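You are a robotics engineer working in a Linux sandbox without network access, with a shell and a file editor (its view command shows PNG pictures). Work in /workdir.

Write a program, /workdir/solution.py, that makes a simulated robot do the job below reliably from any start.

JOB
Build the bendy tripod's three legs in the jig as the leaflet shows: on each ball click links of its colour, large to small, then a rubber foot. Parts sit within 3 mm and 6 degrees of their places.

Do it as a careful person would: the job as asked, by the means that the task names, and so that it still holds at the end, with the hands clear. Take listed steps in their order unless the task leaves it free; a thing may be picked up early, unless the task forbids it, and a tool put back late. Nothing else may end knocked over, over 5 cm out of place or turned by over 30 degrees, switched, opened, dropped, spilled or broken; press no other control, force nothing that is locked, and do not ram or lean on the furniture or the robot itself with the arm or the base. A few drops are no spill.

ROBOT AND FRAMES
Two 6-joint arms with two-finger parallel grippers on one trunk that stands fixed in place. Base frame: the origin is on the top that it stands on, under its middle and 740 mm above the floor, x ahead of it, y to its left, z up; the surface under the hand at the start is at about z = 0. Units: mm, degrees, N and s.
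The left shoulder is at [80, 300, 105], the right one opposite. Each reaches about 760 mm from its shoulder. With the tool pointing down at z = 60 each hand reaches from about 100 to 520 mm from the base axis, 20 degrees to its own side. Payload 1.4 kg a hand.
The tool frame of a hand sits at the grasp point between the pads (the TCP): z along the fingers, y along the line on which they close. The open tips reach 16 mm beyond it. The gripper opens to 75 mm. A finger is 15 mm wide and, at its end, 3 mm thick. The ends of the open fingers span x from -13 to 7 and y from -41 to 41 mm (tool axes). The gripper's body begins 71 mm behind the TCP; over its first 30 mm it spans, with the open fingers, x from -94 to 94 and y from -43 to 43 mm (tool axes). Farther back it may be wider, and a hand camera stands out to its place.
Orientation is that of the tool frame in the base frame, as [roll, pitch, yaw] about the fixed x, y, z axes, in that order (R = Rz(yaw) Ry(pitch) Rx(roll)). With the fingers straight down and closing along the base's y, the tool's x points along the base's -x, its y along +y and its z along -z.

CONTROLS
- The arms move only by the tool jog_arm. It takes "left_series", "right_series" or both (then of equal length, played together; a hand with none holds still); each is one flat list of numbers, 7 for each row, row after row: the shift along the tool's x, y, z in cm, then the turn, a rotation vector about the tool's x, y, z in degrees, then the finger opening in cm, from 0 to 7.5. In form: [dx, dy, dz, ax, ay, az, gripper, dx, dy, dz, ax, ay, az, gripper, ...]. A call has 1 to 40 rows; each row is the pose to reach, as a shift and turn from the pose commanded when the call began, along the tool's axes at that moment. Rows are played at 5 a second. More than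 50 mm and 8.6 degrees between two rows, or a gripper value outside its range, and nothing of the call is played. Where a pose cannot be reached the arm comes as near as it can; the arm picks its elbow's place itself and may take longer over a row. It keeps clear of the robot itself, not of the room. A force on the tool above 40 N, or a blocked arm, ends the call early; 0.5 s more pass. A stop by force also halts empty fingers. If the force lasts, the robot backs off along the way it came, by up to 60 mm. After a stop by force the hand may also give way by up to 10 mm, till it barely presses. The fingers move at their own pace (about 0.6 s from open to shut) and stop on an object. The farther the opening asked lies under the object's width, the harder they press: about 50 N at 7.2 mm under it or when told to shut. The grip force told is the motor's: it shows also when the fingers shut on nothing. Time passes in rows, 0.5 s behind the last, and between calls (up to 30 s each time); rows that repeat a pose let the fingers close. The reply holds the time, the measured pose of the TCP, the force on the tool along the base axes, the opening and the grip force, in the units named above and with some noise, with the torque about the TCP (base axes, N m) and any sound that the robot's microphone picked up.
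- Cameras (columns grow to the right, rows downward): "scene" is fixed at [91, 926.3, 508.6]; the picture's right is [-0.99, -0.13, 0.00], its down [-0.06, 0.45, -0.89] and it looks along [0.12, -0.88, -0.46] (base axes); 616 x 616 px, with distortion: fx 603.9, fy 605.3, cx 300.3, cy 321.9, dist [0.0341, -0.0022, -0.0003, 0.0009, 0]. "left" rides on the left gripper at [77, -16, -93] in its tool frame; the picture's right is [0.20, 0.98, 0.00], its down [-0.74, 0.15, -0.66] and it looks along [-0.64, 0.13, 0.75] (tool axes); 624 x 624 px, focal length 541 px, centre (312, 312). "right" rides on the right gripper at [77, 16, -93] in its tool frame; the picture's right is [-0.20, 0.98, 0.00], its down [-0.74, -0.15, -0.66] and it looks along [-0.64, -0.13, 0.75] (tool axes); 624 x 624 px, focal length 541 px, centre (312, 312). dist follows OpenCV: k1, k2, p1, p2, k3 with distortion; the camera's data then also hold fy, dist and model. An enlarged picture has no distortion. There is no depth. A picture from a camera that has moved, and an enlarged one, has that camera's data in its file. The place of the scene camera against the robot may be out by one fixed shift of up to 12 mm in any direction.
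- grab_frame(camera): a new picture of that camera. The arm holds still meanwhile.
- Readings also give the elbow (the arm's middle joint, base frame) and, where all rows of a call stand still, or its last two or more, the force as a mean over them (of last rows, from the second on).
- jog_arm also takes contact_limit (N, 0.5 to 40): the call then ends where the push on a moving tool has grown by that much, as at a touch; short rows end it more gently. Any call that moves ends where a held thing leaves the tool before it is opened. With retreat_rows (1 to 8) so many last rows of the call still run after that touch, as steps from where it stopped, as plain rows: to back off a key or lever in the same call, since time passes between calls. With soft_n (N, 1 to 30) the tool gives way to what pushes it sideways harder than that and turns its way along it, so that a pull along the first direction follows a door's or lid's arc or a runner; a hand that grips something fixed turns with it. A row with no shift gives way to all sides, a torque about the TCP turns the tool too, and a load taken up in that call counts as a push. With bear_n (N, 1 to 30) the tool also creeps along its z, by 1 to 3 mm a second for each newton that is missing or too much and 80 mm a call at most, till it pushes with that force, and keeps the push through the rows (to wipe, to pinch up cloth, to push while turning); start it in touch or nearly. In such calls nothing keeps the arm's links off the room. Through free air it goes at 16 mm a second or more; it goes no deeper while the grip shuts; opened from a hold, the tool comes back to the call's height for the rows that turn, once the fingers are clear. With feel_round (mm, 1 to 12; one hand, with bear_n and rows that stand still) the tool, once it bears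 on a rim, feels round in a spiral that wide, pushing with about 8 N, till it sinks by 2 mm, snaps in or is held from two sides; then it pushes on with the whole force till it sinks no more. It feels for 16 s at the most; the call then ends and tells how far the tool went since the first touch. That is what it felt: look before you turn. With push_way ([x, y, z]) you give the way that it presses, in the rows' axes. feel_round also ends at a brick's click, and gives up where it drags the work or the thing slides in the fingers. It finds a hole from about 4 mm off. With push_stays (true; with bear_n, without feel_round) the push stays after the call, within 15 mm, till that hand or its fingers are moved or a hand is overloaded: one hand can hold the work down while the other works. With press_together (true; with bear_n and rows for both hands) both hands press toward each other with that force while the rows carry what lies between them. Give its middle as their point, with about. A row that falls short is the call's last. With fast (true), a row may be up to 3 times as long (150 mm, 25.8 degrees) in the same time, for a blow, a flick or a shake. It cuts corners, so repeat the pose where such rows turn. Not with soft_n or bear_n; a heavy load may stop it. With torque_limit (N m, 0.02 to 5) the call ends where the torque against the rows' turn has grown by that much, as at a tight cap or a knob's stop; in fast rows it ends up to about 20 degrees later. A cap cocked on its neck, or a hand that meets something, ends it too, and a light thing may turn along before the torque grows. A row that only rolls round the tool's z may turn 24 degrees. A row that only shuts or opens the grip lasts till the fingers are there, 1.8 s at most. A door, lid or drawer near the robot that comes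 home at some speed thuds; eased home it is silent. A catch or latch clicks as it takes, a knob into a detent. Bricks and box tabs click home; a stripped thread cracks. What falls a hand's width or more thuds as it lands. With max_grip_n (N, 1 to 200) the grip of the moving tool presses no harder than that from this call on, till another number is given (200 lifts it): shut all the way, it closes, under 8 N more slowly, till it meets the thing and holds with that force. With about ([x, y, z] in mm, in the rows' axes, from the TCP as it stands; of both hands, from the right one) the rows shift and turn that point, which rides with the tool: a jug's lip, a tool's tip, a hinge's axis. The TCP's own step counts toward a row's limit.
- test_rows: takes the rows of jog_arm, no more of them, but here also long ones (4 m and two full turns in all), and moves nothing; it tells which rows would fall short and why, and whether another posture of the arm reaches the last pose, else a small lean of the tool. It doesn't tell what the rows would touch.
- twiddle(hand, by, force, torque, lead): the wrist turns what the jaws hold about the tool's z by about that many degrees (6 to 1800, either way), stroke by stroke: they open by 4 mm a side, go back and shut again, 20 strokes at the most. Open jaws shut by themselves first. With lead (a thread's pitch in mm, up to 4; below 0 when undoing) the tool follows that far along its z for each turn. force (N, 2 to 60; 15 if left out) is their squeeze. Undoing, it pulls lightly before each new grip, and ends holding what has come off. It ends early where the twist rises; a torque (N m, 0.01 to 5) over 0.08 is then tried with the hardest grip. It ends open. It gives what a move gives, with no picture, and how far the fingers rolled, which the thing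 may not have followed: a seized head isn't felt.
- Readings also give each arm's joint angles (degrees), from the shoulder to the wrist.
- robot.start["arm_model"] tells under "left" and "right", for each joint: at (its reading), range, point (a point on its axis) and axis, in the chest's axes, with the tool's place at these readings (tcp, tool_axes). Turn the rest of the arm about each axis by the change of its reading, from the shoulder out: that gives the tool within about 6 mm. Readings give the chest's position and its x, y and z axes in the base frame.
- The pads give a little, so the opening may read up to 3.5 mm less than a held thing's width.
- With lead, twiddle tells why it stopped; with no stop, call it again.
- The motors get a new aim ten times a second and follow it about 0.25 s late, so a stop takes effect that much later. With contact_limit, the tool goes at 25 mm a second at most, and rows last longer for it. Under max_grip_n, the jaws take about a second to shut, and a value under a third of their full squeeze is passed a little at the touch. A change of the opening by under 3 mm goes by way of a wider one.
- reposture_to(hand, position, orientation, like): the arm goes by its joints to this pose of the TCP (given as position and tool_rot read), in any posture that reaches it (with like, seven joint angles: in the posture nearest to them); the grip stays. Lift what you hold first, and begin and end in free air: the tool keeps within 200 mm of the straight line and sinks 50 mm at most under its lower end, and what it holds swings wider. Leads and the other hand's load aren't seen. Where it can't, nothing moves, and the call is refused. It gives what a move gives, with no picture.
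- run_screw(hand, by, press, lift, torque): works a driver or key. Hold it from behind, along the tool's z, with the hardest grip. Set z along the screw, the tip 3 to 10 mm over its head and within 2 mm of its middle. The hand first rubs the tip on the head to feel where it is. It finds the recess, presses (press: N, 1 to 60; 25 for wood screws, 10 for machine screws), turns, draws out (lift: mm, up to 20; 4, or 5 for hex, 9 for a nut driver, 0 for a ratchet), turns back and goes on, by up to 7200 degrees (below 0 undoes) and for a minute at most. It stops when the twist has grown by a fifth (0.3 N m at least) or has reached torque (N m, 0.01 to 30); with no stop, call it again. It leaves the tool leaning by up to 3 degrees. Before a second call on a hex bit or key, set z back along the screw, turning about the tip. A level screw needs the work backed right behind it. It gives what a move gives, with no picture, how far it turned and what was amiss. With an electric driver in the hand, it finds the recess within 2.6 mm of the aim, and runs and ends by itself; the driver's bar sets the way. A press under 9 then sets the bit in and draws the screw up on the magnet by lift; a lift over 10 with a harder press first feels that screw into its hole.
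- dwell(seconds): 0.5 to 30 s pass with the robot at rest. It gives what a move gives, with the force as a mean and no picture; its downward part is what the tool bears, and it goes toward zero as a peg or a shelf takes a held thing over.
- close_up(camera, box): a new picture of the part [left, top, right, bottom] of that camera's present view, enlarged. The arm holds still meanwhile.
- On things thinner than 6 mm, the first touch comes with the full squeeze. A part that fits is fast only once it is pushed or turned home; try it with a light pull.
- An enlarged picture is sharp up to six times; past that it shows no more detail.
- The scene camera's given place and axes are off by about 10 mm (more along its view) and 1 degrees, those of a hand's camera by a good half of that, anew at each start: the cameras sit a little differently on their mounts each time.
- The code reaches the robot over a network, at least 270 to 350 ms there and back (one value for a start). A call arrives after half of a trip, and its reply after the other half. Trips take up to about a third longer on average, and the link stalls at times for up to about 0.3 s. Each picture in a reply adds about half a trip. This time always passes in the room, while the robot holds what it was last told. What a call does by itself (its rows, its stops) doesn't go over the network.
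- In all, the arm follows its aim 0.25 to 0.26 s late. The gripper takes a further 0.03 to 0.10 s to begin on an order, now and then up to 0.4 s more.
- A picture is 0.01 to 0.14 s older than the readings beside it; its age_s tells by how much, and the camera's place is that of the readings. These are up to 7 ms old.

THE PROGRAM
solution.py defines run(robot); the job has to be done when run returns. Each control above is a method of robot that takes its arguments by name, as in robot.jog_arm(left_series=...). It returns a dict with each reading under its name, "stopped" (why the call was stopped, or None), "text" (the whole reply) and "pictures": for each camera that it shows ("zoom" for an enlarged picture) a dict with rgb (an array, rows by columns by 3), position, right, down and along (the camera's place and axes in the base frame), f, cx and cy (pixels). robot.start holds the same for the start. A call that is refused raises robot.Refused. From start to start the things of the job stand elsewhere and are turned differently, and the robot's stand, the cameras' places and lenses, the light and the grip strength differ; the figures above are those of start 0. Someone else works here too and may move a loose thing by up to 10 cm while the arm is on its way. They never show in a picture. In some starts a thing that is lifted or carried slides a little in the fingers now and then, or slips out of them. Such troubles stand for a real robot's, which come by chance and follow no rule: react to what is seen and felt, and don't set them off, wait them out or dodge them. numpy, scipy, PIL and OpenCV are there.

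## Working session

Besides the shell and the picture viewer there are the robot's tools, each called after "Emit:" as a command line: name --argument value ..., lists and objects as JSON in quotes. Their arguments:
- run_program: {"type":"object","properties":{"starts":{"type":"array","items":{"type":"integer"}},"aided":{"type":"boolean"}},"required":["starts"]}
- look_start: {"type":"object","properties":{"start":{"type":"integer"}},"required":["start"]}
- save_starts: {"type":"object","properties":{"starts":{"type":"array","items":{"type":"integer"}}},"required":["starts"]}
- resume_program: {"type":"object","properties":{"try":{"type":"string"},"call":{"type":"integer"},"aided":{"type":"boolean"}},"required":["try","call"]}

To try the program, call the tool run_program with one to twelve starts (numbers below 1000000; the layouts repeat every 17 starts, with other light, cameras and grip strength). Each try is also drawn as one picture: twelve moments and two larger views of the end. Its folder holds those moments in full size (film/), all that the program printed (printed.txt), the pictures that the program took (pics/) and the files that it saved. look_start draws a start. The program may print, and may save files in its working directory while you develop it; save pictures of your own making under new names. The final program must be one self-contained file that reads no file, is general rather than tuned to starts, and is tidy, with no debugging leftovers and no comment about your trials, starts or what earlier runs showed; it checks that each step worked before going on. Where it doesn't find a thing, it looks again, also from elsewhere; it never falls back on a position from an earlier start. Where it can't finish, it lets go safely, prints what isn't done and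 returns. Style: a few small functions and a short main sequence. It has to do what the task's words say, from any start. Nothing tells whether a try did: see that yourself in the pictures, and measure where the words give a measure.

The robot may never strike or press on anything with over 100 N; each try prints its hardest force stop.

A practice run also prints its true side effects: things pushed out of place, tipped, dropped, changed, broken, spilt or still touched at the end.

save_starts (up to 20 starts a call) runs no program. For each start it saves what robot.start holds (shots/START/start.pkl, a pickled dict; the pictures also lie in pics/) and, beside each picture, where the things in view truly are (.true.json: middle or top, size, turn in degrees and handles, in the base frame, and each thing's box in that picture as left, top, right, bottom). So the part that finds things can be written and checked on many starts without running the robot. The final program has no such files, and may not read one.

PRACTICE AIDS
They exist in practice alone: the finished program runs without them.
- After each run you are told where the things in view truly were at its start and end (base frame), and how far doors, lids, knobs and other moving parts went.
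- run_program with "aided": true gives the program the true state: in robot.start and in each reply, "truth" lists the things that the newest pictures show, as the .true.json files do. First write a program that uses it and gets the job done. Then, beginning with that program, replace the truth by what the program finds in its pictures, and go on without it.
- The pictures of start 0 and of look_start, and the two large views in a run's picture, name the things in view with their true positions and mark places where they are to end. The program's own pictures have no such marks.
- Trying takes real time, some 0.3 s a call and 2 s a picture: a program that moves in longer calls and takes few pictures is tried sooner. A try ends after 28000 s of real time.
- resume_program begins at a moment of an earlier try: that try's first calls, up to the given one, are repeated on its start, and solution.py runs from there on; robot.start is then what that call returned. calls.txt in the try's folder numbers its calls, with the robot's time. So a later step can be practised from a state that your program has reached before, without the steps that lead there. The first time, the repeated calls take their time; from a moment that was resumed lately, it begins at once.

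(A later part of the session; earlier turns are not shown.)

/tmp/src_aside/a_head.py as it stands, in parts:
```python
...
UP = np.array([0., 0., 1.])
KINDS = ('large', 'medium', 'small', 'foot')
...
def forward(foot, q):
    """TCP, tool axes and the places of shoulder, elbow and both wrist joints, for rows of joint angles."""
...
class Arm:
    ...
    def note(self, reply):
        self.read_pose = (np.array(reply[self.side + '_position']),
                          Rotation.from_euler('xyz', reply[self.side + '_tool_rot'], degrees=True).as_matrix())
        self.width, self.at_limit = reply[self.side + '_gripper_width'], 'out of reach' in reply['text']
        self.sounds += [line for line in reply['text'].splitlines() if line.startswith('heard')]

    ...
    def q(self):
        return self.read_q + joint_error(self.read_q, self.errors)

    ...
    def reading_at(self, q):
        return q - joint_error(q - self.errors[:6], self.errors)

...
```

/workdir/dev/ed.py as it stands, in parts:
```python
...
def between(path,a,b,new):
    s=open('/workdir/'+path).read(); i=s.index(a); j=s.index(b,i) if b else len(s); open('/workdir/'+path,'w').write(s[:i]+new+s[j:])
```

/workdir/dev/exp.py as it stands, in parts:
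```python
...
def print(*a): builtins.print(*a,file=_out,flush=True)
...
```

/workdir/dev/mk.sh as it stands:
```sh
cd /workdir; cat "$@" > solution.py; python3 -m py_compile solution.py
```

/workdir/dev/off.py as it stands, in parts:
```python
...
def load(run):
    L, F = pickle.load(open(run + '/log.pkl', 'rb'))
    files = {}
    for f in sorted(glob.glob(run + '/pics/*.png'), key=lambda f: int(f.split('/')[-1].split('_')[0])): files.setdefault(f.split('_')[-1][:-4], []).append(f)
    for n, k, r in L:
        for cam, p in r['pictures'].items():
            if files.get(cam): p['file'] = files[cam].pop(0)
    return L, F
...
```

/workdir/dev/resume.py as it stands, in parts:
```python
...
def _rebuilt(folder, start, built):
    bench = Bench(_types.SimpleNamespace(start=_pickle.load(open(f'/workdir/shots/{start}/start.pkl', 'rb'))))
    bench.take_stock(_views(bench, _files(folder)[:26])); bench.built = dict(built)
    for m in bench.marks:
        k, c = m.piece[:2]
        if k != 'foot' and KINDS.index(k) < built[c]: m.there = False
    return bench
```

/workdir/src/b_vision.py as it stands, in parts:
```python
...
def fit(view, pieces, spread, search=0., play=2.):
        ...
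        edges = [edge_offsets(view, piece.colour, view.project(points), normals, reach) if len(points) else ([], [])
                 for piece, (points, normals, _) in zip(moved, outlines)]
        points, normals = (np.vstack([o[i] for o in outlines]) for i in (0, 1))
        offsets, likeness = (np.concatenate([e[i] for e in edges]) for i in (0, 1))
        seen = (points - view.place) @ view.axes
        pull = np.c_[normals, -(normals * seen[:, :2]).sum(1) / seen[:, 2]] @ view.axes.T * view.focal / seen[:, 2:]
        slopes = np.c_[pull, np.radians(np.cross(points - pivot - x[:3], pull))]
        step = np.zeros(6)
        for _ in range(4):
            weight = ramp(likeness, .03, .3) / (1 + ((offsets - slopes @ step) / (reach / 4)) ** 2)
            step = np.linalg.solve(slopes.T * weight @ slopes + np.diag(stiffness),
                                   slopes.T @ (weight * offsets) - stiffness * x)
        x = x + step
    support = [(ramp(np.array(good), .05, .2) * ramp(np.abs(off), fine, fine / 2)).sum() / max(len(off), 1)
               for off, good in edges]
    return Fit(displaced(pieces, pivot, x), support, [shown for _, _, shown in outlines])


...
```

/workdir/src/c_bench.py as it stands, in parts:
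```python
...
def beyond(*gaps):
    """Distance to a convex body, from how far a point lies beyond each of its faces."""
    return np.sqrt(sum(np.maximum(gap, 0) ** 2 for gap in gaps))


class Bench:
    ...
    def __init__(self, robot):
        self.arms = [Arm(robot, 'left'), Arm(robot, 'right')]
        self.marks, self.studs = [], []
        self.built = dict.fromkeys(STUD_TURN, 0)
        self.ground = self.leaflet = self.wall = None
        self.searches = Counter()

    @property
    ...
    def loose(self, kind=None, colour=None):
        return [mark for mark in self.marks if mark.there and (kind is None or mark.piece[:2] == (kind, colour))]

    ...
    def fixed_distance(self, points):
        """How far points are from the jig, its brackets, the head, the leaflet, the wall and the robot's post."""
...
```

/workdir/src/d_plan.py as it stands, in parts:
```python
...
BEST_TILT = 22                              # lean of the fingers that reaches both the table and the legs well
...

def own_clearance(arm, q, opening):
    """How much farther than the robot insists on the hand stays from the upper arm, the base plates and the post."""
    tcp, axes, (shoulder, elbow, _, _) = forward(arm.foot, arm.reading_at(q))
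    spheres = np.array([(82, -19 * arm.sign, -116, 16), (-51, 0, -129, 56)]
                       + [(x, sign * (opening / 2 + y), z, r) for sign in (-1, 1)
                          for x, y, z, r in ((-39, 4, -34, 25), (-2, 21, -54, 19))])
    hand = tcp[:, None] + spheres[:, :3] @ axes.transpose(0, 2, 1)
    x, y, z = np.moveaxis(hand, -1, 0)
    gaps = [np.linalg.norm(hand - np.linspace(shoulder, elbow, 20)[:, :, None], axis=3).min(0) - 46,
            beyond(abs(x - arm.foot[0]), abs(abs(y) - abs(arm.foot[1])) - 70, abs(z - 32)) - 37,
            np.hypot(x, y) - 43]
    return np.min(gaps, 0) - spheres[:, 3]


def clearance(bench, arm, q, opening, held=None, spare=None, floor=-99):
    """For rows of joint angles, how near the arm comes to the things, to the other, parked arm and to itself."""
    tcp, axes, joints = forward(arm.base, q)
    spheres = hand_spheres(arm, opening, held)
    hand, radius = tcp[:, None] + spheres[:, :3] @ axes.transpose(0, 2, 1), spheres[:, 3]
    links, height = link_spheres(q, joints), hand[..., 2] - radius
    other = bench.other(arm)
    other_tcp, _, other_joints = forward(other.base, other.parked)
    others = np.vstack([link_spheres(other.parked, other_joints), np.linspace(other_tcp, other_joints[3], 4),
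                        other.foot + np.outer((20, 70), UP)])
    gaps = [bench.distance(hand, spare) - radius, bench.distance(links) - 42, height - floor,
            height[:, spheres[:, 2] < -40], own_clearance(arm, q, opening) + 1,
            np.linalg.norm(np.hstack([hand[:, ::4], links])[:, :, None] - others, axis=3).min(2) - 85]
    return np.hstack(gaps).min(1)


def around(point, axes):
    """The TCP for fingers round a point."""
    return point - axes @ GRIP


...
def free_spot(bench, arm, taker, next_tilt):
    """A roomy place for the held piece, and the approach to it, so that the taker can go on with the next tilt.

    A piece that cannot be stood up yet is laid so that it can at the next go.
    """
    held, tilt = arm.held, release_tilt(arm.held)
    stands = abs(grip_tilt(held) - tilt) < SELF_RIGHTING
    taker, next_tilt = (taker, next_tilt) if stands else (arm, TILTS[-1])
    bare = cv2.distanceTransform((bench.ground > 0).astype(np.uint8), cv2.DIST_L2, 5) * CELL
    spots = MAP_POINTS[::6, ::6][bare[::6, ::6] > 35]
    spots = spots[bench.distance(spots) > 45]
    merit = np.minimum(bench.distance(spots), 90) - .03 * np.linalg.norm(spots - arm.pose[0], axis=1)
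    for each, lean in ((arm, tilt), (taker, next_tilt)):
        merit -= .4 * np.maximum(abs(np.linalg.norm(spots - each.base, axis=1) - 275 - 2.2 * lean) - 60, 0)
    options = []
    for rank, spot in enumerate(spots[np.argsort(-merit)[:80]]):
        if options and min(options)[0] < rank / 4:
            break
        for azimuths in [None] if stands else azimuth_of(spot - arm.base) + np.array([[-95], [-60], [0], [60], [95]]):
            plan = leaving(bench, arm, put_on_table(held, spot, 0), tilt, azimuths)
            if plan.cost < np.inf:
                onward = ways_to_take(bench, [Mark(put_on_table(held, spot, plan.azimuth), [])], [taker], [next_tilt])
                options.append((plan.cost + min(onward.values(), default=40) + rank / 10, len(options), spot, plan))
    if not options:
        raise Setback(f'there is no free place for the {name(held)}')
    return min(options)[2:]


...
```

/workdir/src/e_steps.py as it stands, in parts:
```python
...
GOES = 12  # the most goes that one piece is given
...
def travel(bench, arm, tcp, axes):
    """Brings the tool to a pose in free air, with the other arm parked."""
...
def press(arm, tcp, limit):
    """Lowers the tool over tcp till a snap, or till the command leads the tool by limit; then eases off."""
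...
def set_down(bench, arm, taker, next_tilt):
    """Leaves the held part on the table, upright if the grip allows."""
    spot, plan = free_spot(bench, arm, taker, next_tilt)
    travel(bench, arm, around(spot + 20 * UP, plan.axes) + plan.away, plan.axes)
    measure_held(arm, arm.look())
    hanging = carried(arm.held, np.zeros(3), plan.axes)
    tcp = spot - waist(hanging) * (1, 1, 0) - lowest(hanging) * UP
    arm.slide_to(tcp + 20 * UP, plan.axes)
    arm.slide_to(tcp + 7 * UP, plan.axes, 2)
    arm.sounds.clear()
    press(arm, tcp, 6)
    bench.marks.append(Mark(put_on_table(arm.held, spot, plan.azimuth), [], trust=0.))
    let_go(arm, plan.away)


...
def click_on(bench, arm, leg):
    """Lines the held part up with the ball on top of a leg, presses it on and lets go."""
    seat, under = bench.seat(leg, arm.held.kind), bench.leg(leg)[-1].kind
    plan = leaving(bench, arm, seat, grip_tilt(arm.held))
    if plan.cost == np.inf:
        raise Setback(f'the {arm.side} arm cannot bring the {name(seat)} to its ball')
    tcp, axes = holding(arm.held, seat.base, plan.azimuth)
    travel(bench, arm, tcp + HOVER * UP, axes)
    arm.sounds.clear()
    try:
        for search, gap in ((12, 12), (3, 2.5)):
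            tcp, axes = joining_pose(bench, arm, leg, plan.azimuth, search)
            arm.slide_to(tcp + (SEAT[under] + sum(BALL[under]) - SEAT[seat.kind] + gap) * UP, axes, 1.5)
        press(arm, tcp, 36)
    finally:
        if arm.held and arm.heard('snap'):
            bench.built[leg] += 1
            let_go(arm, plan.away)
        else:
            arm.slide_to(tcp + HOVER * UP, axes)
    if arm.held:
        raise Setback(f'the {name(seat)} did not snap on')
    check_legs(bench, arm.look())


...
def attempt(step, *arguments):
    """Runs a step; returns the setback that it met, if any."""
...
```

```bash
cd /workdir && cat dev/t_plate.py dev/t_hem.py dev/t_lying.py dev/off.py; export OMP_NUM_THREADS=1; python3 dev/t_plate4.py
```

```text
import sys; sys.path.insert(0,'/workdir/dev'); from t_plan import *
from scipy.optimize import least_squares
from collections import Counter
D=[d for f in glob.glob('runs/039*/probe.pkl')+glob.glob('runs/040*/probe.pkl') for d in pickle.load(open(f,'rb'))]; B=[]; C=Counter()
for which,P,A,op,text in D:
    m=re.search(r'\(row (\d+): ([^;]*); short by ([\d.]+) mm',text)
    if not m or int(m[1])<3: C[which,'skip']+=1; continue
    i=int(m[1])-1; step=np.linalg.norm(P[i]-P[i-1]); C[which,m[2][-14:]]+=1
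    B.append((which,m[2][-4:],(P[i]+P[i-1])/2,A,op))
print(C)
b=world(1)
for a in b.arms: a.set_errors(np.zeros(19))
def seg(x,a,b):
    d=b-a; t=np.clip(((x-a)*d).sum(-1)/(d*d).sum(-1),0,1); return np.linalg.norm(x-a-t[...,None]*d,axis=-1)
if __name__=='__main__':
  for which,why in (('other','body'),('other',' arm'),('own','body')):
    S=[x for x in B if x[:2]==(which,why)]; arm=b.arms[which=='other']
    out=[]
    for _,_,p,A,op in S:
        q=g['inverse'](arm.foot,p[None],A[None]); H=g['hand_spheres'](arm,op,None); W=p+H[:,:3]@A.T
        d=seg(W,np.array([60,210,0.]),np.array([60,390,0.]))-H[:,3]; k=d.argmin()
        out.append((g['own_clearance'](arm,q,op).min(),g['clearance'](b.with_only([]),arm,q,op)[0],d[k],*W[k],*H[k,:3],op))
    o=np.array(out); print(which,why,len(o)); print(np.percentile(o[:,:3],[0,10,25,50,75,90,100],axis=0).T)
    if (which,why)==('other','body'): print(o[np.argsort(o[:,4])][::7,2:].round())
import sys; sys.path.insert(0,'/workdir/dev'); from t_plan import *
H=g['heading']; res={}
for n in range(*map(int,sys.argv[1:4])):
    rng=np.random.default_rng(n); b=world(n%17); level=rng.integers(4); leg=rng.choice(list(b.built))
    for k in b.built: b.built[k]=level
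    b.marks=[m for m in b.marks if g['KINDS'].index(m.piece.kind)>=level]
    seat=b.seat(leg,g['KINDS'][level]); c=b.loose(*seat[:2])
    if not c: continue
    for m in c: m.there=False
    if seat.kind=='foot': b.built={k:3+(k!=leg) for k in b.built}
    r=g['WIDTH'][seat.kind]/2; e,lean=b.leaflet; where=sys.argv[4:][n//2%len(sys.argv[4:])]; gap=rng.choice([0,0,10,25]); off=rng.uniform(-14,14)+180*rng.integers(2)
    while True:
        if where=='front': spot=e+rng.uniform(-200,200)*H(lean+90)-(.62*r+gap+2)*H(lean); az=lean+90+off
        if where=='side': spot=e+rng.choice([-1,1])*(210+r+gap+10)*H(lean+90)+rng.uniform(0,110)*H(lean); az=lean+off
        if where=='jig': a=b.head[1]+90*rng.integers(4); spot=b.head[0]+(53+r+gap+2)*H(a)+rng.uniform(-50,50)*H(a+90); az=a+90+off
        if where in('post','standing'): a=rng.uniform(-90,90); spot=(49+r+gap+1)*H(a); az=a+90+off*(1 if gap==0 else 4)
        if b.fixed_distance(spot)>3 and all(np.linalg.norm(spot-m.piece.base)>40 for m in b.loose()): break
    b.marks.append(Mark(g['resting'](seat,spot,UP) if where=='standing' else g['lying'](seat,spot,az),[])); out=simulate(b); t0=time.time()
    def draw(b,mark,arm,plan,shift):
        out.append(f"DRAW {arm.side[0].upper()}{plan.tilt} skew{g['wrapped'](plan.azimuth-g['azimuth_of'](mark.piece.axis)):.0f}:{plan.cost:.1f} {shift[:2]}"); mark.piece=mark.piece._replace(base=mark.piece.base+shift)
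    g['draw_out']=draw
    for go in range(8):
        try: g['add_piece'](b,leg)
        except g['Setback'] as ex: out.append('!!'+str(ex)[-14:]); break
        if b.built[leg]>level: break
    t=' '.join(out); k='BAD' if b.built[leg]==level else 'DRAWN' if 'DRAW' in t else 'plain'; res[where,k]=res.get((where,k),0)+1
    print(n,where,gap,seat.kind,round(time.time()-t0),k,spot[:2].round(),' '.join(o for o in out if o[:2] in('DR','!!','AS'))[:150],flush=True)
print(sorted(res.items()))
import sys; sys.path.insert(0,'/workdir/dev'); from t_plan import *
ok=0; N=list(range(int(sys.argv[1]),int(sys.argv[2])))
for n in N:
    rng=np.random.default_rng(n); b=world(n%17); level=rng.integers(4); leg=rng.choice(list(b.built))
    for k in b.built: b.built[k]=level
    b.marks=[m for m in b.marks if g['KINDS'].index(m.piece.kind)>=level]
    seat=b.seat(leg,g['KINDS'][level]); c=b.loose(*seat[:2])
    if not c: continue
    for m in c: m.there=False
    while True:
        u=rng.uniform(0,1); spot=u*c[0].piece.base+(1-u)*b.head[0]+rng.normal(0,70,3)*(1,1,0)
        if b.distance(spot)>30 and 90<spot[0]<650 and abs(spot[1])<560: break
    az=rng.uniform(-180,180); p=g['lying'](seat,spot,az) if n%8 else g['resting'](seat,spot,-UP); b.marks.append(Mark(p,[])); out=simulate(b); t0=time.time()
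    for go in range(6):
        try: g['add_piece'](b,leg)
        except g['Setback'] as e: out.append('!!'+str(e)); break
        if b.built[leg]>level: ok+=1; break
    print(n,round(time.time()-t0),'OK ' if b.built[leg]>level else 'BAD',spot[:2],round(az),f'd{b.fixed_distance(spot):.0f}',re.sub(r' v\d/\d\d+','',' '.join(out))[:230],flush=True)
print(ok,len(N))
"""offline helpers: load a run's log with pictures"""
import pickle, glob, cv2, numpy as np, types, sys, time
def load(run):
    L, F = pickle.load(open(run + '/log.pkl', 'rb'))
    files = {}
    for f in sorted(glob.glob(run + '/pics/*.png'), key=lambda f: int(f.split('/')[-1].split('_')[0])): files.setdefault(f.split('_')[-1][:-4], []).append(f)
    for n, k, r in L:
        for cam, p in r['pictures'].items():
            if files.get(cam): p['file'] = files[cam].pop(0)
    return L, F
def pic(p):
    p = dict(p); p['rgb'] = cv2.imread(p['file'])[..., ::-1].copy(); return p
def src(*names):
    g = {}
    for n in names: exec(compile(open('/workdir/src/' + n + '.py').read(), n, 'exec'), g)
    return g
def truth(L, upto=None):
    T = {}
    for n, k, r in L[:upto]:
        for t in r.get('truth') or []: T.setdefault((t['name'], tuple(t['centre'])), t)
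    return list(T.values())
def views(g, L, upto=None):
    robot = types.SimpleNamespace(start=L[0][2]); arms = [g['Arm'](robot, s) for s in ('left', 'right')]; V = []
    for n, k, r in L[1:upto]:
        if n == 'grab_frame':
            a = arms[k['camera'] == 'right']; rr = {'pictures': {a.side: pic(r['pictures'][a.side])}}
            robot.grab_frame = lambda camera: rr; V.append(a.look())
        elif 'clock' in r:
            for a in arms: a.note(r)
    return arms, V
def draw(g, v, pieces, gamma=.7, im=None, col=(0, 255, 0)):
    if im is None: im = ((v.layer('image')[..., ::-1] / 255) ** gamma * 255).astype(np.uint8).copy()
    for pts, n, _ in g['visible_outlines'](v, pieces):
        for u in v.project(pts): cv2.circle(im, tuple(np.round(u * 16).astype(int)), 10, col, -1, cv2.LINE_AA, 4)
    return im
def mont(ims, n, size=None, out='/workdir/pics/a.png'):
    if size: ims = [cv2.resize(i, (size, size), interpolation=cv2.INTER_AREA) for i in ims]
    ims = list(ims)
    while len(ims) % n: ims.append(np.zeros_like(ims[0]))
    cv2.imwrite(out, np.vstack([np.hstack(ims[i:i + n]) for i in range(0, len(ims), n)]))
np.set_printoptions(precision=1, suppress=True, linewidth=220)
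class Replay:
    """views of a run with the camera places that the run used"""
    def __init__(s, g, run):
        s.g = g; s.L, s.F = load(run); s.robot = types.SimpleNamespace(start=s.L[0][2]); s.arms = {k: g['Arm'](s.robot, k) for k in ('left', 'right')}
        for k in s.arms: s.raw(next(i for i, x in enumerate(s.L) if x[0] == 'grab_frame' and x[1]['camera'] == k))
    def raw(s, i):
        a = s.arms[s.L[i][1]['camera']]; a.note(next(x[2] for x in s.L[i::-1] if 'clock' in x[2] and 'left_position' in x[2]))
        rr = {'pictures': {a.side: pic(s.L[i][2]['pictures'][a.side])}}; s.robot.grab_frame = lambda camera: rr
        return a.look()
    def view(s, f):
        v = s.raw(f[1]); v = v.from_tool() if f[0] == 'measure_held' else v; v.place, v.axes = f[2], f[3]
        return v, [s.g['Piece'](*p) for p in f[4]]
Counter({('other', "e robot's body"): 374, ('own', "e robot's body"): 270, ('post', "e robot's body"): 262, ('other', 'skip'): 182, ('post', 'skip'): 58, ('own', 'skip'): 50, ('other', ' the other arm'): 44})
2283 [ -50.    3.  -61.   30.   -1.   19.  -55.   11.  -15.    2.   -3.   11.   79. -122.   14.   -2.   70.   46.   42.  100.  113.  -53.   -1. -125.   33.]
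[-9.6 -8.3 -3.8 -0.   3.7  6.7 11.1] [[26, 50, 1, 69, 62, 144, 0], [0, 0, 0, 0, 0, 0, 12], [0, 0, 0, 0, 0, 0, 10]]
[-11.3  -8.   -4.7   0.   10.2  24.3  40.1] [[0, 0, 0, 0, 0, 0, 0], [23, 24, 6, 24, 12, 67, 1], [23, 38, 1, 24, 0, 0, 19]]
```

```bash
cd /workdir && cat dev/p_plate.py dev/p_plate2.py dev/t_plate3.py | cut -c1-260; grep -n "DOWN\|SETBACK\|PICK" runs/037_start29/dbg.txt | cut -c1-170 | sed -n 1,200p | grep -n -i "white\|DOWN" | head -40; ls runs/*/probe*.pkl
```

```text
def run(robot):
    import pickle, re
    bench = Bench(robot); rng = np.random.default_rng(1); out = []
    for a in bench.arms:
        a.slide_to(a.foot + 180 * heading(a.q[0]) + 225 * UP, leaning(a.q[0], 22), pace=1); a.swing_to(a.parked)
        a.set_errors(np.zeros(19))
    for which, count in (('other', 280), ('own', 320)):
        arm = bench.arms[which == 'other']
        if which == 'other': arm.swing_to(arm.joints_for(np.array([200., 60, 190]), leaning(70, 25)))
        else: bench.arms[1].swing_to(bench.arms[1].parked); arm.swing_to(arm.joints_for(np.array([290., 240, 150]), leaning(-15, 0)))
        arm.look(); n = 0
        while n < count:
            opening = (0., 36., 50., 70.)[4 * n // count]; arm.opening == opening or arm.set_fingers(opening); z = rng.uniform(10, 20)
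            if which == 'other':
                goal = np.array([60, rng.choice([210, rng.uniform(190, 290)]), z]); way = heading(rng.uniform(-110, 10) if goal[1] == 210 else rng.uniform(-50, 0))
                axes = leaning(rng.uniform(0, 180), rng.choice([12, 22, 32, 38, 45])); R = np.arange(130, 0, -4.)
            else:
                goal = np.array([60, 300, z]); way = heading(rng.uniform(-90, 10))
                axes = leaning(azimuth_of(way) + rng.uniform(-115, 115), rng.choice([-50, -40, -32, -22, -12, 0, 22, 45])); R = np.arange(230, 70, -5.)
            P = goal + R[:, None] * way; P = np.vstack([P[0] + 60 * UP, P])
            lee = arm.leeway(inverse(arm.foot, P, np.array([axes] * len(P))))
            if lee[:10].min() <= 0: continue
            if (lee <= 0).any(): P = P[:np.argmax(lee <= 0)]
            tcp, now = arm.read_pose; n += 1
            series = [float(v) for p in P for v in (*((p - tcp) @ now / 10), *rotvec_of(now.T @ axes), opening / 10)]
            out.append((which, P, axes, opening, robot.test_rows(**{arm.side + '_series': series})['text']))
    pickle.dump(out, open('probe.pkl', 'wb'))


def run(robot):
    import pickle, re
    bench = Bench(robot); rng = np.random.default_rng(1); out = []
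    for a in bench.arms:
        a.slide_to(a.foot + 180 * heading(a.q[0]) + 225 * UP, leaning(a.q[0], 22), pace=1); a.swing_to(a.parked)
        a.set_errors(np.zeros(19))
    for which, count in (('other', 320), ('post', 320)):
        arm = bench.arms[1]
        if which == 'other': arm.swing_to(arm.joints_for(np.array([200., 60, 190]), leaning(70, 25)))
        else: arm.swing_to(arm.joints_for(np.array([190., -80, 170]), leaning(70, 25)))
        arm.look(); n = 0
        while n < count:
            opening = (0., 36., 50., 70.)[4 * n // count]; arm.opening == opening or arm.set_fingers(opening); z = rng.uniform(10, 20)
            axes = leaning(rng.uniform(0, 200), rng.choice([0, 12, 22, 32, 38, 45])); R = np.arange(120, -1, -4.)
            if which == 'other': goal = np.array([rng.uniform(40, 140), rng.uniform(150, 260), z]); way = unit(UP + .6 * heading(rng.uniform(-110, 10)))
            else: a_ = rng.uniform(-120, 60); goal = 20 * heading(a_) + rng.uniform(10, 60) * UP; way = heading(a_ + rng.uniform(-20, 20))
            P = goal + R[:, None] * way; P = np.vstack([P[0] + 60 * UP, P])
            lee = arm.leeway(inverse(arm.foot, P, np.array([axes] * len(P))))
            if lee[:10].min() <= 0: continue
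            if (lee <= 0).any(): P = P[:np.argmax(lee <= 0)]
            tcp, now = arm.read_pose; n += 1
            series = [float(v) for p in P for v in (*((p - tcp) @ now / 10), *rotvec_of(now.T @ axes), opening / 10)]
            out.append((which, P, axes, opening, robot.test_rows(**{arm.side + '_series': series})['text']))
    pickle.dump(out, open('probe.pkl', 'wb'))
import sys; sys.path.insert(0,'/workdir/dev'); from t_plate import *
S=[x for x in B if x[1]=='body']; n0=len(S); S+=[('own','body',d[0],d[1],46) for d in pickle.load(open('/tmp/D.pkl','rb'))['own']]; P=np.array([x[2] for x in S]); A=np.array([x[3] for x in S]); O=np.array([x[4] for x in S],float); own=np.array([x[0]=='own' for
foot=np.array([60,300,0.]); sign=np.where(own,1,-1); q=g['inverse'](foot,P,A); _,_,(sh,el,wr,cr)=g['forward'](foot,np.nan_to_num(q))
def f(x):
    one=np.ones(len(P)); H=[(x[4*k]*one,s*(O/2+x[4*k+1]),x[4*k+2]*one,x[4*k+3]) for k in range(2) for s in(-1,1)]+[(x[8]*one,-19*sign,x[9]*one,x[10]),(x[11]*one,0*one,x[12]*one,x[13])]
    W=np.array([P+np.einsum('nij,nj->ni',A,np.stack(h[:3],1)) for h in H]); R=np.array([h[3] for h in H])[:,None]
    off=np.where(own,0,999)
    return np.array([seg(W,foot+(0,-x[14],x[15]),foot+(0,x[14],x[15]))-x[16],seg(W,foot+x[17]*UP,sh)-x[18]+off,seg(W,sh,el)-x[19]+off,np.hypot(W[...,0],W[...,1])-x[21]])-R
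x0=np.array([-38,5,-32,20,-1,14,-54,20,81,-110,16,-31,-171,60,75,30,36,20,50,43,105,45.]); best=None
for seed in range(20):
    rng=np.random.default_rng(seed); r=least_squares(lambda x:np.r_[f(x).min((0,1)),(x-x0)/15],x0+rng.normal(0,6,len(x0))*(seed>0),loss='soft_l1',f_scale=1.5)
    if best is None or r.cost<best.cost: best=r
o=f(best.x); m=o.min((0,1)); print(round(best.cost),best.x.round())
new=np.arange(len(S))<n0
for k in (own&new,own&~new,~own): print(np.percentile(m[k],[0,2,10,50,90,98,100]),np.bincount(o.reshape(-1,len(P)).argmin(0)[k],minlength=24).reshape(4,6).tolist())
old=np.array([g['own_clearance'](b.arms[0],q[i][None],O[i]).min() for i in np.flatnonzero(own)]); print('old',np.percentile(old,[0,2,10,50,90,98,100]))
2:18:86 PICK large white link [400.4 210.8   0. ]  left 22 clock 153.2
5:66:174 PICK medium white link [325.5 -84.8   0. ]  right 22 clock 269.6
6:74:190   SETBACK in click_on the medium white link slipped out 
7:77:219 PICK medium white link [ 294.5 -121.4   18.2] [ 0.2  1.  -0.2] left 45 clock 349.9
8:82:230 DOWN (array([ 92., 116.,   0.]), Approach(cost=np.float64(7.727233494188285), tilt=np.float64(-40.0), azimuth=np.float64(-171.8516501847467), axes=array([[ 0.8,  0
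9:85:230 DOWN (array([ 92., 116.,   0.]), Approach(cost=np.float64(7.727233494188285), tilt=np.float64(-40.0), azimuth=np.float64(-171.8516501847467), axes=array([[ 0.8,  0
10:88:230 DOWN (array([ 92., 116.,   0.]), Approach(cost=np.float64(7.727233494188285), tilt=np.float64(-40.0), azimuth=np.float64(-171.8516501847467), axes=array([[ 0.8,  0
11:91:230 DOWN (array([ 92., 116.,   0.]), Approach(cost=np.float64(7.727233494188285), tilt=np.float64(-40.0), azimuth=np.float64(-171.8516501847467), axes=array([[ 0.8,  0
12:94:230 DOWN (array([ 92., 116.,   0.]), Approach(cost=np.float64(7.727233494188285), tilt=np.float64(-40.0), azimuth=np.float64(-171.8516501847467), axes=array([[ 0.8,  0
13:97:230 DOWN (array([ 92., 116.,   0.]), Approach(cost=np.float64(7.727233494188285), tilt=np.float64(-40.0), azimuth=np.float64(-171.8516501847467), axes=array([[ 0.8,  0
14:100:230 DOWN (array([ 92., 116.,   0.]), Approach(cost=np.float64(7.727233494188285), tilt=np.float64(-40.0), azimuth=np.float64(-171.8516501847467), axes=array([[ 0.8,  
15:103:230 DOWN (array([ 92., 116.,   0.]), Approach(cost=np.float64(7.727233494188285), tilt=np.float64(-40.0), azimuth=np.float64(-171.8516501847467), axes=array([[ 0.8,  
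16:106:230 DOWN (array([ 92., 116.,   0.]), Approach(cost=np.float64(7.727233494188285), tilt=np.float64(-40.0), azimuth=np.float64(-171.8516501847467), axes=array([[ 0.8,  
17:109:230 DOWN (array([ 92., 116.,   0.]), Approach(cost=np.float64(7.727233494188285), tilt=np.float64(-40.0), azimuth=np.float64(-171.8516501847467), axes=array([[ 0.8,  
18:112:230 DOWN (array([ 92., 116.,   0.]), Approach(cost=np.float64(7.727233494188285), tilt=np.float64(-40.0), azimuth=np.float64(-171.8516501847467), axes=array([[ 0.8,  
19:115:230 DOWN (array([164., 524.,   0.]), Approach(cost=np.float64(6.5817635436447635), tilt=np.float64(-40.0), azimuth=np.float64(149.01799888391992), axes=array([[ 0.7, 
25:139:299 DOWN (array([356., 428.,   0.]), Approach(cost=np.float64(1.3312681063055565), tilt=np.float64(45.0), azimuth=np.float64(24.157112242434586), axes=array([[-0.6, -
27:150:343 DOWN (array([212., 500.,   0.]), Approach(cost=np.float64(6.581763543644756), tilt=np.float64(-40.0), azimuth=np.float64(-28.26998978039704), axes=array([[-0.7,  
runs/014_start1/probe.pkl
runs/015_start4/probe.pkl
runs/018_start1/probe.pkl
runs/018_start2/probe.pkl
runs/038_start1/probe.pkl
runs/039_start1/probe.pkl
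runs/040_start1/probe.pkl
```

View /workdir/start0/pics/000_scene.png

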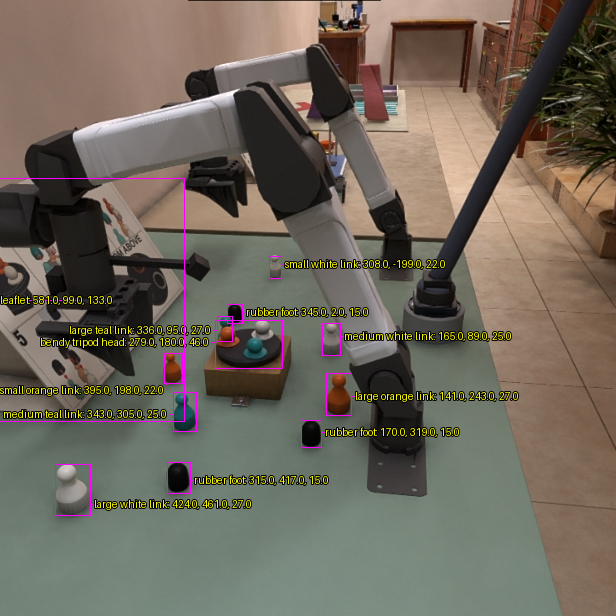

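```bash
cd /workdir && cmp keep/final2.py solution.py && echo same; export OMP_NUM_THREADS=1; nproc; ls /tmp/D.pkl; cat dev/ed.py; python3 dev/t_plate3.py
```

```text
same
1
/tmp/D.pkl
def sub(path, *pairs):
    s=open('/workdir/'+path).read()
    for a,b in zip(pairs[::2],pairs[1::2]):
        assert a in s, a
        s=s.replace(a,b)
    open('/workdir/'+path,'w').write(s)
def between(path,a,b,new):
    s=open('/workdir/'+path).read(); i=s.index(a); j=s.index(b,i) if b else len(s); open('/workdir/'+path,'w').write(s[:i]+new+s[j:])
Counter({('other', "e robot's body"): 374, ('own', "e robot's body"): 270, ('post', "e robot's body"): 262, ('other', 'skip'): 182, ('post', 'skip'): 58, ('own', 'skip'): 50, ('other', ' the other arm'): 44})
7809 [ -17.    0.  -17.   29.   -0.   28.  -58.   10.   82. -113.   14.  -52. -122.   51.   69.   48.   34.  126.   49.   45.  105.   32.]
[-18.1 -10.   -7.4  -0.2   8.2  19.1  39.7] [[14, 15, 31, 30, 5, 7], [0, 0, 26, 43, 37, 23], [0, 0, 0, 0, 37, 0], [0, 0, 0, 0, 0, 2]]
[-13.9  -8.7  -4.5   0.5   4.7   8.8  14.3] [[0, 0, 0, 0, 11, 0], [20, 37, 72, 87, 62, 3], [0, 0, 0, 0, 77, 0], [0, 0, 0, 0, 0, 0]]
[-33.  -22.1 -10.3  -0.4  11.1  21.5  40.2] [[87, 216, 0, 49, 0, 0], [0, 0, 0, 0, 0, 0], [0, 0, 0, 0, 0, 0], [14, 74, 8, 40, 39, 109]]
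old [-19.3  -9.6  -6.3   0.2   6.4  16.1  25.5]
```

```bash
cd /workdir && export OMP_NUM_THREADS=1 && cat > dev/t_plate5.py <<'EOF'
import sys; sys.path.insert(0,'/workdir/dev'); from t_plate import *
S=[x for x in B if x[1]=='body' and x[0]!='post']; n0=len(S); S+=[('own','body',d[0],d[1],46) for d in pickle.load(open('/tmp/D.pkl','rb'))['own']]
P=np.array([x[2] for x in S]); A=np.array([x[3] for x in S]); O=np.array([x[4] for x in S],float); own=np.array([x[0]=='own' for x in S]); new=np.arange(len(S))<n0
foot=np.array([60,300,0.]); sign=np.where(own,1,-1); q=g['inverse'](foot,P,A); _,_,(sh,el,wr,cr)=g['forward'](foot,np.nan_to_num(q))
def f(x):
    one=np.ones(len(P)); H=[(x[4*k]*one,s*(O/2+x[4*k+1]),x[4*k+2]*one,x[4*k+3]) for k in range(3) for s in(-1,1)]+[(x[12]*one,-19*sign,x[13]*one,x[14]),(x[15]*one,0*one,x[16]*one,x[17])]
    W=np.array([P+np.einsum('nij,nj->ni',A,np.stack(h[:3],1)) for h in H]); R=np.array([h[3] for h in H])[:,None]; X,Y,Z=np.moveaxis(W,-1,0)
    off=np.where(own,0,999)
    return np.array([g['beyond'](abs(X-60),abs(abs(Y)-300)-x[18],Z-x[19])-x[20],seg(W,foot+x[21]*UP,sh)-x[22]+off,seg(W,sh,el)-x[23]+off,np.hypot(X,Y)-x[24]+999*(Z>90)])-R
x0=np.array([-50,3,-61,30,-1,19,-55,11,-15,2,-3,11,79,-122,14,-51,-129,56,70,46,40,50,46,46,47.]); best=None
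for seed in range(14):
    rng=np.random.default_rng(seed); r=least_squares(lambda x:np.r_[f(x).min((0,1)),(x-x0)/15],x0+rng.normal(0,6,len(x0))*(seed>0),loss='soft_l1',f_scale=1.5)
    if best is None or r.cost<best.cost: best=r
for x in (x0,best.x):
  o=f(x); m=o.min((0,1)); print(round(best.cost),x.round())
  for k in (own&new,own&~new,~own): print(np.percentile(m[k],[0,2,10,50,90,98,100]),np.bincount(o.reshape(-1,len(P)).argmin(0)[k],minlength=32).reshape(4,8).tolist())
exec(open('keep/src_final2/d_plan.py').read(),g)
old=np.array([g['own_clearance'](b.arms[0],q[i][None],O[i]).min() for i in np.flatnonzero(own)]); 
for k in (new[own],~new[own]): print('old',np.percentile(old[k],[0,2,10,50,90,98,100]))
EOF
python3 dev/t_plate5.py
```

```text
Counter({('other', "e robot's body"): 374, ('own', "e robot's body"): 270, ('post', "e robot's body"): 262, ('other', 'skip'): 182, ('post', 'skip'): 58, ('own', 'skip'): 50, ('other', ' the other arm'): 44})
3528 [ -50.    3.  -61.   30.   -1.   19.  -55.   11.  -15.    2.   -3.   11.   79. -122.   14.  -51. -129.   56.   70.   46.   40.   50.   46.   46.   47.]
[-19.3  -9.9  -6.3  -0.4   6.1   9.2  14.2] [[26, 3, 30, 35, 2, 11, 5, 6], [3, 3, 10, 35, 0, 0, 23, 24], [0, 0, 0, 0, 0, 0, 52, 0], [0, 0, 0, 0, 0, 0, 0, 2]]
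[-17.5  -3.8  -0.7   7.3  13.7  18.   20.1] [[0, 0, 0, 0, 0, 0, 13, 0], [3, 2, 63, 87, 7, 10, 34, 9], [0, 0, 8, 17, 0, 0, 115, 1], [0, 0, 0, 0, 0, 0, 0, 0]]
[-16.3  -8.   -3.9   0.3   4.9  11.3  56.9] [[26, 50, 1, 68, 63, 148, 0, 0], [0, 0, 0, 0, 0, 0, 0, 0], [0, 0, 0, 0, 0, 0, 0, 0], [0, 0, 0, 1, 0, 0, 17, 0]]
3528 [ -44.    7.  -44.   23.   -0.   28.  -55.    9.  -11.    2.   -3.   18.   82. -113.   13.  -48. -139.   54.   71.   47.   34.  127.   51.   46.   44.]
[-20.6 -10.6  -6.5  -1.    5.2  10.5  22. ] [[23, 0, 27, 25, 5, 17, 3, 5], [2, 0, 19, 41, 0, 0, 38, 28], [0, 0, 0, 0, 0, 0, 35, 0], [0, 0, 0, 0, 0, 0, 0, 2]]
[-12.9  -8.4  -4.2   0.7   5.    8.9  15. ] [[0, 0, 0, 0, 0, 0, 10, 0], [0, 0, 78, 104, 15, 18, 68, 6], [0, 0, 0, 0, 0, 0, 70, 0], [0, 0, 0, 0, 0, 0, 0, 0]]
[-15.5 -10.4  -3.5  -0.    3.8   9.9  55.6] [[40, 70, 1, 67, 49, 131, 0, 0], [0, 0, 0, 0, 0, 0, 0, 0], [0, 0, 0, 0, 0, 0, 0, 0], [0, 0, 0, 0, 0, 0, 16, 0]]
old [-36.4 -28.2 -18.6  -4.8   5.3  23.   51.8]
old [-11.9  -8.3  -4.8  -0.4   3.4   6.   16.5]
```

```bash
cd /workdir && export OMP_NUM_THREADS=1 && cp keep/src_final2/* src/ && python3 - <<'EOF'
import sys; sys.path.insert(0,'dev'); from ed import *
between('src/d_plan.py','def own_clearance','def clearance','''def own_clearance(arm, q, opening):
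    """How much farther than the robot insists on the hand stays from its upper arm and from both arms' feet."""
    tcp, axes, (shoulder, elbow, _, _) = forward(arm.foot, arm.reading_at(q))
    spheres = np.array([(82, -19 * arm.sign, -113, 13), (-48, 0, -139, 54)]
                       + [(x, sign * (opening / 2 + y), z, radius) for sign in (-1, 1)
                          for x, y, z, radius in ((-44, 7, -44, 23), (0, 28, -55, 9), (-11, 2, -3, 18))])
    hand = tcp[:, None] + spheres[:, :3] @ axes.transpose(0, 2, 1)
    upper_arm = np.linalg.norm(hand - np.linspace(shoulder, elbow, 14)[:, :, None], axis=3)
    x, y, z = np.moveaxis(hand, -1, 0)
    feet = beyond(abs(x - arm.foot[0]), abs(abs(y) - abs(arm.foot[1])) - 71, z - 47)
    return np.min([upper_arm[0] - 53, upper_arm.min(0) - 46, feet - 34], 0) - spheres[:, 3]


''')
sub('dev/t_hem.py',"        if b.fixed_distance(spot)>3","""        if where in('plate','plateup'):
            spot=np.array([rng.uniform(40,170),rng.uniform(130,450)*rng.choice([-1,1]),0]); az=rng.uniform(0,360)
            if not r<g['beyond'](abs(spot[0]-60)-36,abs(abs(spot[1])-300)-100)<r+40: continue
        if b.fixed_distance(spot)>3""","if where=='standing' else","if where in('standing','plateup') else")
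EOF
time python3 dev/t_hem.py 0 60 1 plate 2>&1 | cut -c1-150
```

```text
0 plate 10 foot 2 BAD [135. 304.] DRAW L-40 skew56:4.9 [  2.7 -64.9] !!s out of reach
1 plate 25 medium 2 BAD [138. 302.] !!s out of reach
2 plate 0 foot 4 plain [113. 178.] 
3 plate 0 foot 5 plain [ 116. -160.] 
4 plate 25 small 8 plain [123. 431.] 
5 plate 0 small 3 plain [ 125. -205.] 
7 plate 10 foot 6 plain [147. 385.] 
8 plate 0 small 7 plain [ 143. -408.] 
9 plate 25 medium 14 DRAWN [141. 359.] DRAW L-22 skew110:0.4 [ 32.2 -56.5]
10 plate 0 foot 3 plain [147. 238.] 
11 plate 25 large 2 BAD [  44. -177.] !!s out of reach
12 plate 25 small 8 plain [  55. -417.] 
13 plate 25 foot 3 BAD [ 74. 155.] !!ds no free way
14 plate 10 large 5 plain [ 152. -335.] 
15 plate 10 foot 6 plain [ 142. -400.] 
16 plate 25 small 3 plain [128. 316.] 
17 plate 0 small 10 DRAWN [ 119. -366.] DRAW R-32 skew-57:5.2 [23.3 60.7] DRAW R-32 skew-38:1.2 [ 2.9 64.9]
18 plate 0 foot 7 plain [ 51. 440.] 
19 plate 0 small 3 plain [110. 230.] 
20 plate 0 foot 4 plain [123. 217.] 
21 plate 0 medium 7 plain [ 55. 437.] 
22 plate 10 foot 3 plain [ 125. -277.] 
23 plate 0 large 13 DRAWN [ 129. -330.] DRAW R-40 skew-70:7.5 [36.2 54. ]
24 plate 25 medium 4 plain [133. 261.] 
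25 plate 25 small 8 plain [ 140. -423.] 
26 plate 10 foot 9 plain [ 133. -390.] 
27 plate 0 large 11 plain [  82. -428.] 
28 plate 0 small 8 plain [ 102. -429.] 
29 plate 10 foot 6 plain [ 74. 171.] 
30 plate 25 large 2 BAD [ 117. -380.] !!s out of reach
31 plate 0 small 8 plain [  63. -443.] 
32 plate 25 foot 6 plain [127. 396.] 
33 plate 0 foot 10 plain [ 111. -195.] 
34 plate 0 large 9 plain [ 125. -285.] 
35 plate 25 large 12 plain [ 146. -182.] 
36 plate 0 medium 11 plain [ 113. -218.] 
37 plate 10 large 13 plain [131. 232.] 
38 plate 0 large 14 plain [ 122. -428.] 
39 plate 0 foot 9 plain [ 70. 431.] 
40 plate 0 small 6 plain [  55. -165.] 
41 plate 25 small 8 plain [ 148. -402.] 
42 plate 10 large 8 plain [131. 160.] 
43 plate 0 small 8 plain [ 116. -154.] 
45 plate 10 foot 4 plain [ 146. -293.] 
46 plate 0 small 8 plain [121. 429.] 
47 plate 10 large 12 plain [  53. -439.] 
48 plate 0 large 9 plain [130. 339.] 
49 plate 25 large 1 BAD [121. 340.] !!s out of reach
50 plate 10 foot 1 BAD [112. 259.] !!s out of reach
51 plate 25 medium 9 plain [ 135. -265.] 
52 plate 0 foot 7 plain [111. 190.] 
53 plate 10 foot 5 plain [101. 159.] 
54 plate 0 medium 14 plain [115. 158.] 
55 plate 10 foot 4 plain [  51. -441.] 
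56 plate 0 medium 2 BAD [ 134. -304.] !!s out of reach
57 plate 25 large 18 DRAWN [ 134. -223.] DRAW R-32 skew-128:1.8 [-25.4  59.8]
58 plate 10 small 8 plain [109. 216.] 
59 plate 10 foot 4 plain [  56. -416.] 
[(('plate', 'BAD'), 8), (('plate', 'DRAWN'), 4), (('plate', 'plain'), 46)]
real	6m47.315s
user	6m38.172s
sys	0m8.601s
```

```bash
cd /workdir && export OMP_NUM_THREADS=1 && python3 - <<'EOF'
import sys; sys.path.insert(0,'dev'); from ed import *
sub('src/c_bench.py',"        self.searches = Counter()\n","        self.searches, self.bad_spots = Counter(), []\n")
sub('src/d_plan.py',"""    for each, lean in ((arm, tilt), (taker, next_tilt)):
""","""    merit -= sum(100 * (np.linalg.norm(spots - bad, axis=1) < 60) for bad in bench.bad_spots)
    for each, lean in ((arm, tilt), (taker, next_tilt)):
""")
sub('src/e_steps.py',"""    travel(bench, arm, around(spot + 20 * UP, plan.axes) + plan.away, plan.axes)
""","""    bench.bad_spots.append(spot)
    travel(bench, arm, around(spot + 20 * UP, plan.axes) + plan.away, plan.axes)
""","""    press(arm, tcp, 6)
""","""    press(arm, tcp, 6)
    bench.bad_spots.pop()
""","""            if arm.held:
                attempt(set_down, bench, arm, arm, BEST_TILT)
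""","""            for _ in range(4):
                if arm.held:
                    attempt(set_down, bench, arm, arm, BEST_TILT)
""")
EOF
time python3 dev/t_plan.py $(seq 0 16) 2>&1 | cut -c1-260
```

```text
0 28 s 12 lt R32 30:0.4  v0/30 RELAY[236.  -4.]t32:0.0 v0/48 |fb L-12 30:0.4  v1/26 RELAY[356. 356.]t-12:0.6 v0/39 
1 28 s 12 
2 31 s 12 
3 28 s 13 fb L0 30:0.4  v0/29 RELAY[236. 524.]t0:0.0 v0/43 |fb L0 38:0.6  v1/25 RELAY[308. 476.]t0:0.0 v0/28 
4 26 s 13 fb L-32 45:2.7  v1/24 RELAY[332. 308.]t-32:2.5 v1/25 
5 29 s 12 
6 27 s 10 
7 31 s 12 st R0 -75:5.3  v1/16 RELAY[140. -28.]t0:0.0 v2/22 
8 27 s 11 
9 23 s 9 
10 28 s 11 
11 23 s 10 
12 31 s 11 
13 28 s 12 
14 31 s 11 
15 22 s 12 
16 26 s 12 
real	7m48.157s
user	7m28.319s
sys	0m17.310s
```

```bash
cd /workdir && cat dev/resume.py dev/r93.py; for s in 20 23 31; do echo == $s; grep -n "slipped\|SEARCH\|survey\|CLICK\|PICK" runs/037_start$s/dbg.txt | cut -c1-150 | head -22; head -3 runs/037_start$s/calls.txt; done
```

```text
# ======================= dev: rebuild the bench from an earlier try's pictures
import glob as _glob, json as _json, pickle as _pickle, types as _types
def _files(folder):
    F = sorted(_glob.glob(folder + '/pics/*.png'), key=lambda f: int(f.split('/')[-1].split('_')[0]))
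    return [f for f in F if not f.split('/')[-1].startswith('000')]
def _views(bench, files):
    V = []
    for i, f in enumerate(files):
        arm = bench.arms['right' in f.split('/')[-1]]; arm.width = .2 if i % 13 < 4 else 75.
        p = _json.load(open(f[:-3] + 'json')); p['rgb'] = cv2.imread(f)[..., ::-1].copy()
        arm.robot = _types.SimpleNamespace(grab_frame=lambda camera: {'pictures': {camera: p}}); V.append(arm.look())
    return V
def _rebuilt(folder, start, built):
    bench = Bench(_types.SimpleNamespace(start=_pickle.load(open(f'/workdir/shots/{start}/start.pkl', 'rb'))))
    bench.take_stock(_views(bench, _files(folder)[:26])); bench.built = dict(built)
    for m in bench.marks:
        k, c = m.piece[:2]
        if k != 'foot' and KINDS.index(k) < built[c]: m.there = False
    return bench
_CASES = {93: ('028_start93', dict(orange=3, teal=3, white=2), ('small', 'white'))}
def run(robot):
    folder, built, lost = _CASES[_CASE]
    bench = _rebuilt('/workdir/runs/' + folder, _CASE, built)
    for arm in bench.arms: arm.robot = robot; arm.note(robot.start); arm.sounds.clear()
    for m in bench.loose(*lost): m.there = False
    attempt(build, bench)
    for arm in bench.arms: attempt(park, bench, arm)
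    print(bench.built)
_CASE = 93
== 20
1:60 survey (array([227. , 132.2,   0. ]), np.float64(0.6179639386658996)) (array([444., 216.,   0.]), np.float64(4.0)) 12 [-0.5 -0.4 -0.8 -3.9  1.3  
2:60 PICK large orange link [242.  440.7   0. ]  left 22 clock 103.8
7:71 CLICK orange
18:89 PICK large white link [348.7 208.8   0. ]  left 27 clock 158.2
23:100 CLICK white
25:105   SETBACK in click_on the large white link slipped out 
26:105 SEARCH ('large', 'white')
28:135 PICK large white link [130.1 203.5  20.7] [ 0.   1.  -0.2] right 45 clock 239.1
31:139 PICK large white link [130.1 203.5  20.7] [ 0.   1.  -0.2] right 45 clock 258.7
34:141 PICK large white link [130.1 203.5  20.7] [ 0.   1.  -0.2] right 45 clock 263.7
38:148 PICK large white link [130.6 203.3  20.7] [ 0.   1.  -0.2] right 45 clock 275.7
42:155 PICK large white link [130.8 203.2  20.7] [ 0.   1.  -0.2] right 45 clock 287.7
46:162 PICK large white link [130.9 203.2  20.7] [ 0.   1.  -0.2] right 45 clock 300.1
50:169 PICK large white link [131.  203.2  20.7] [ 0.   1.  -0.2] right 45 clock 312.7
54:176 PICK large white link [131.1 203.1  20.7] [ 0.   1.  -0.2] right 45 clock 325.1
58:183 PICK large white link [131.1 203.1  20.7] [ 0.   1.  -0.2] right 45 clock 337.2
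62:190 PICK large white link [131.1 203.6  20.7] [ 0.   1.  -0.2] right 45 clock 350.5
66:198 PICK large white link [131.  203.6  20.7] [ 0.   1.  -0.2] right 45 clock 364.3
70:205 PICK large teal link [ 321.8 -126.1    0. ]  left 22 clock 376.3
75:217 CLICK teal
86:234 PICK medium orange link [220.4 -45.    0. ]  left 22 clock 424.4
91:244 CLICK orange
1 2.0 s jog_arm
2 4.2 s jog_arm
3 6.3 s jog_arm
== 23
1:60 survey (array([275.9,  30.4,   0. ]), np.float64(0.03528549383522049)) (array([472., 108.,   0.]), np.float64(-2.0)) 12 [-0.5 -0.3 -1.  -1.7  0.6
2:60 PICK large orange link [321.1 281.5   0. ]  left 22 clock 100.3
7:69 CLICK orange
18:89 PICK large white link [115.5 -10.8   0. ]  right 22 clock 154.9
23:101 CLICK white
34:122 PICK large teal link [ 302.7 -330.8    0. ]  right 17 clock 202.6
39:133 CLICK teal
50:152 PICK medium orange link [432.5  44.7   0. ]  left 22 clock 245.4
55:168 CLICK orange
66:188 PICK medium white link [ 225.9 -142.6    0. ]  right 22 clock 295.8
71:199   SETBACK in pick the medium white link slipped out 
72:199 SEARCH ('medium', 'white')
74:256 PICK medium teal link [336.5 -66.5   0. ]  right 27 clock 417.4
79:265 CLICK teal
90:281 PICK small orange link [218.1 -58.6   0. ]  right 27 clock 457.7
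95:290 CLICK orange
106:309 PICK small teal link [392.4 101.6   0. ]  left 27 clock 493.6
111:321 CLICK teal
114:325   SETBACK in click_on the small teal link slipped out 
115:325 SEARCH ('small', 'teal')
117:354 PICK small teal link [217.2 278.9  16. ] [ 0.4 -0.9 -0.2] left -22 clock 569.5
126:368 SEARCH ('small', 'teal')
1 1.9 s jog_arm
2 4.1 s jog_arm
3 6.2 s jog_arm
== 31
1:60 survey (array([278. , 126.4,   0. ]), np.float64(-0.3898178951365615)) (array([492., 196.,   0.]), np.float64(-4.0)) 12 [ 1.4 -0.1 -0.2 -6.  -3.9
2:60 PICK large orange link [226.5 312.    0. ]  left 22 clock 98.9
7:74 CLICK orange
18:94 PICK large white link [308.1 477.8   0. ]  left 22 clock 159.4
23:109 CLICK white
34:128 PICK large teal link [337.    2.3   0. ]  left 27 clock 205.2
39:139 CLICK teal
42:144   SETBACK in click_on the large teal link slipped out 
43:144 SEARCH ('large', 'teal')
45:201 SEARCH ('large', 'teal')
102:348 PICK medium orange link [185.4 214.7   0. ]  left 22 clock 554.5
107:362 CLICK orange
118:379 PICK medium white link [410.1 208.3   0. ]  left 27 clock 596.9
123:391 CLICK white
134:410 PICK small orange link [297.7 524.6   0. ]  left 27 clock 632.8
139:422 CLICK orange
150:441 PICK small white link [195.5 -54.1   0. ]  left 27 clock 671.1
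155:453 CLICK white
166:472 PICK rubber foot [132.8  42.7   0. ]  left 27 clock 707.6
171:483 CLICK orange
182:500 PICK rubber foot [139.3 103.9   0. ]  right 38 clock 742.4
187:513 CLICK white
1 2.0 s jog_arm
2 4.0 s jog_arm
3 6.0 s jog_arm
```

```bash
cd /workdir && ls shots | tr '\n' ' '; cat > dev/r37.py <<'EOF'
_CASES = {20: (105, dict(orange=1, teal=0, white=0), 'white'), 23: (199, dict(orange=2, teal=1, white=1), 'white'), 31: (144, dict(orange=1, teal=0, white=1), 'teal')}
def _when(s): return float([l for l in open(f'/workdir/runs/037_start{s}/calls.txt') if l.split()[0] == str(_CASES[s][0])][0].split()[1])
def run(robot):
    s = min(_CASES, key=lambda s: abs(_when(s) - robot.start['clock'])); _, built, leg = _CASES[s]
    bench = _rebuilt(f'/workdir/runs/037_start{s}', s, built)
    for arm in bench.arms: arm.robot = robot; arm.note(robot.start); arm.sounds.clear()
    for m in bench.loose(KINDS[built[leg]], leg): m.there = False
    for go in range(GOES):
        if isinstance(attempt(add_piece, bench, leg), DeadEnd) or bench.built[leg] > built[leg]: break
    for arm in bench.arms: attempt(park, bench, arm)
    print(s, bench.built)
EOF
for s in 20:105 23:199 31:144; do grep "^${s#*:} " runs/037_start${s%:*}/calls.txt; done; sh dev/mk.sh src/[a-z]_*.py dev/resume.py dev/r37.py dev/hook.py
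```

```text
0 1 10 11 12 13 14 15 16 2 3 4 5 6 62 63 7 8 9 93 105 187.0 s jog_arm
199 317.8 s jog_arm
144 232.2 s jog_arm
```

Emit:
save_starts --starts '[20,23,31]'

```text
shots/20: start.pkl, pics/000_scene.true.json, pics/000_right.true.json, pics/000_left.true.json
shots/23: start.pkl, pics/000_scene.true.json, pics/000_right.true.json, pics/000_left.true.json
shots/31: start.pkl, pics/000_scene.true.json, pics/000_right.true.json, pics/000_left.true.json
```

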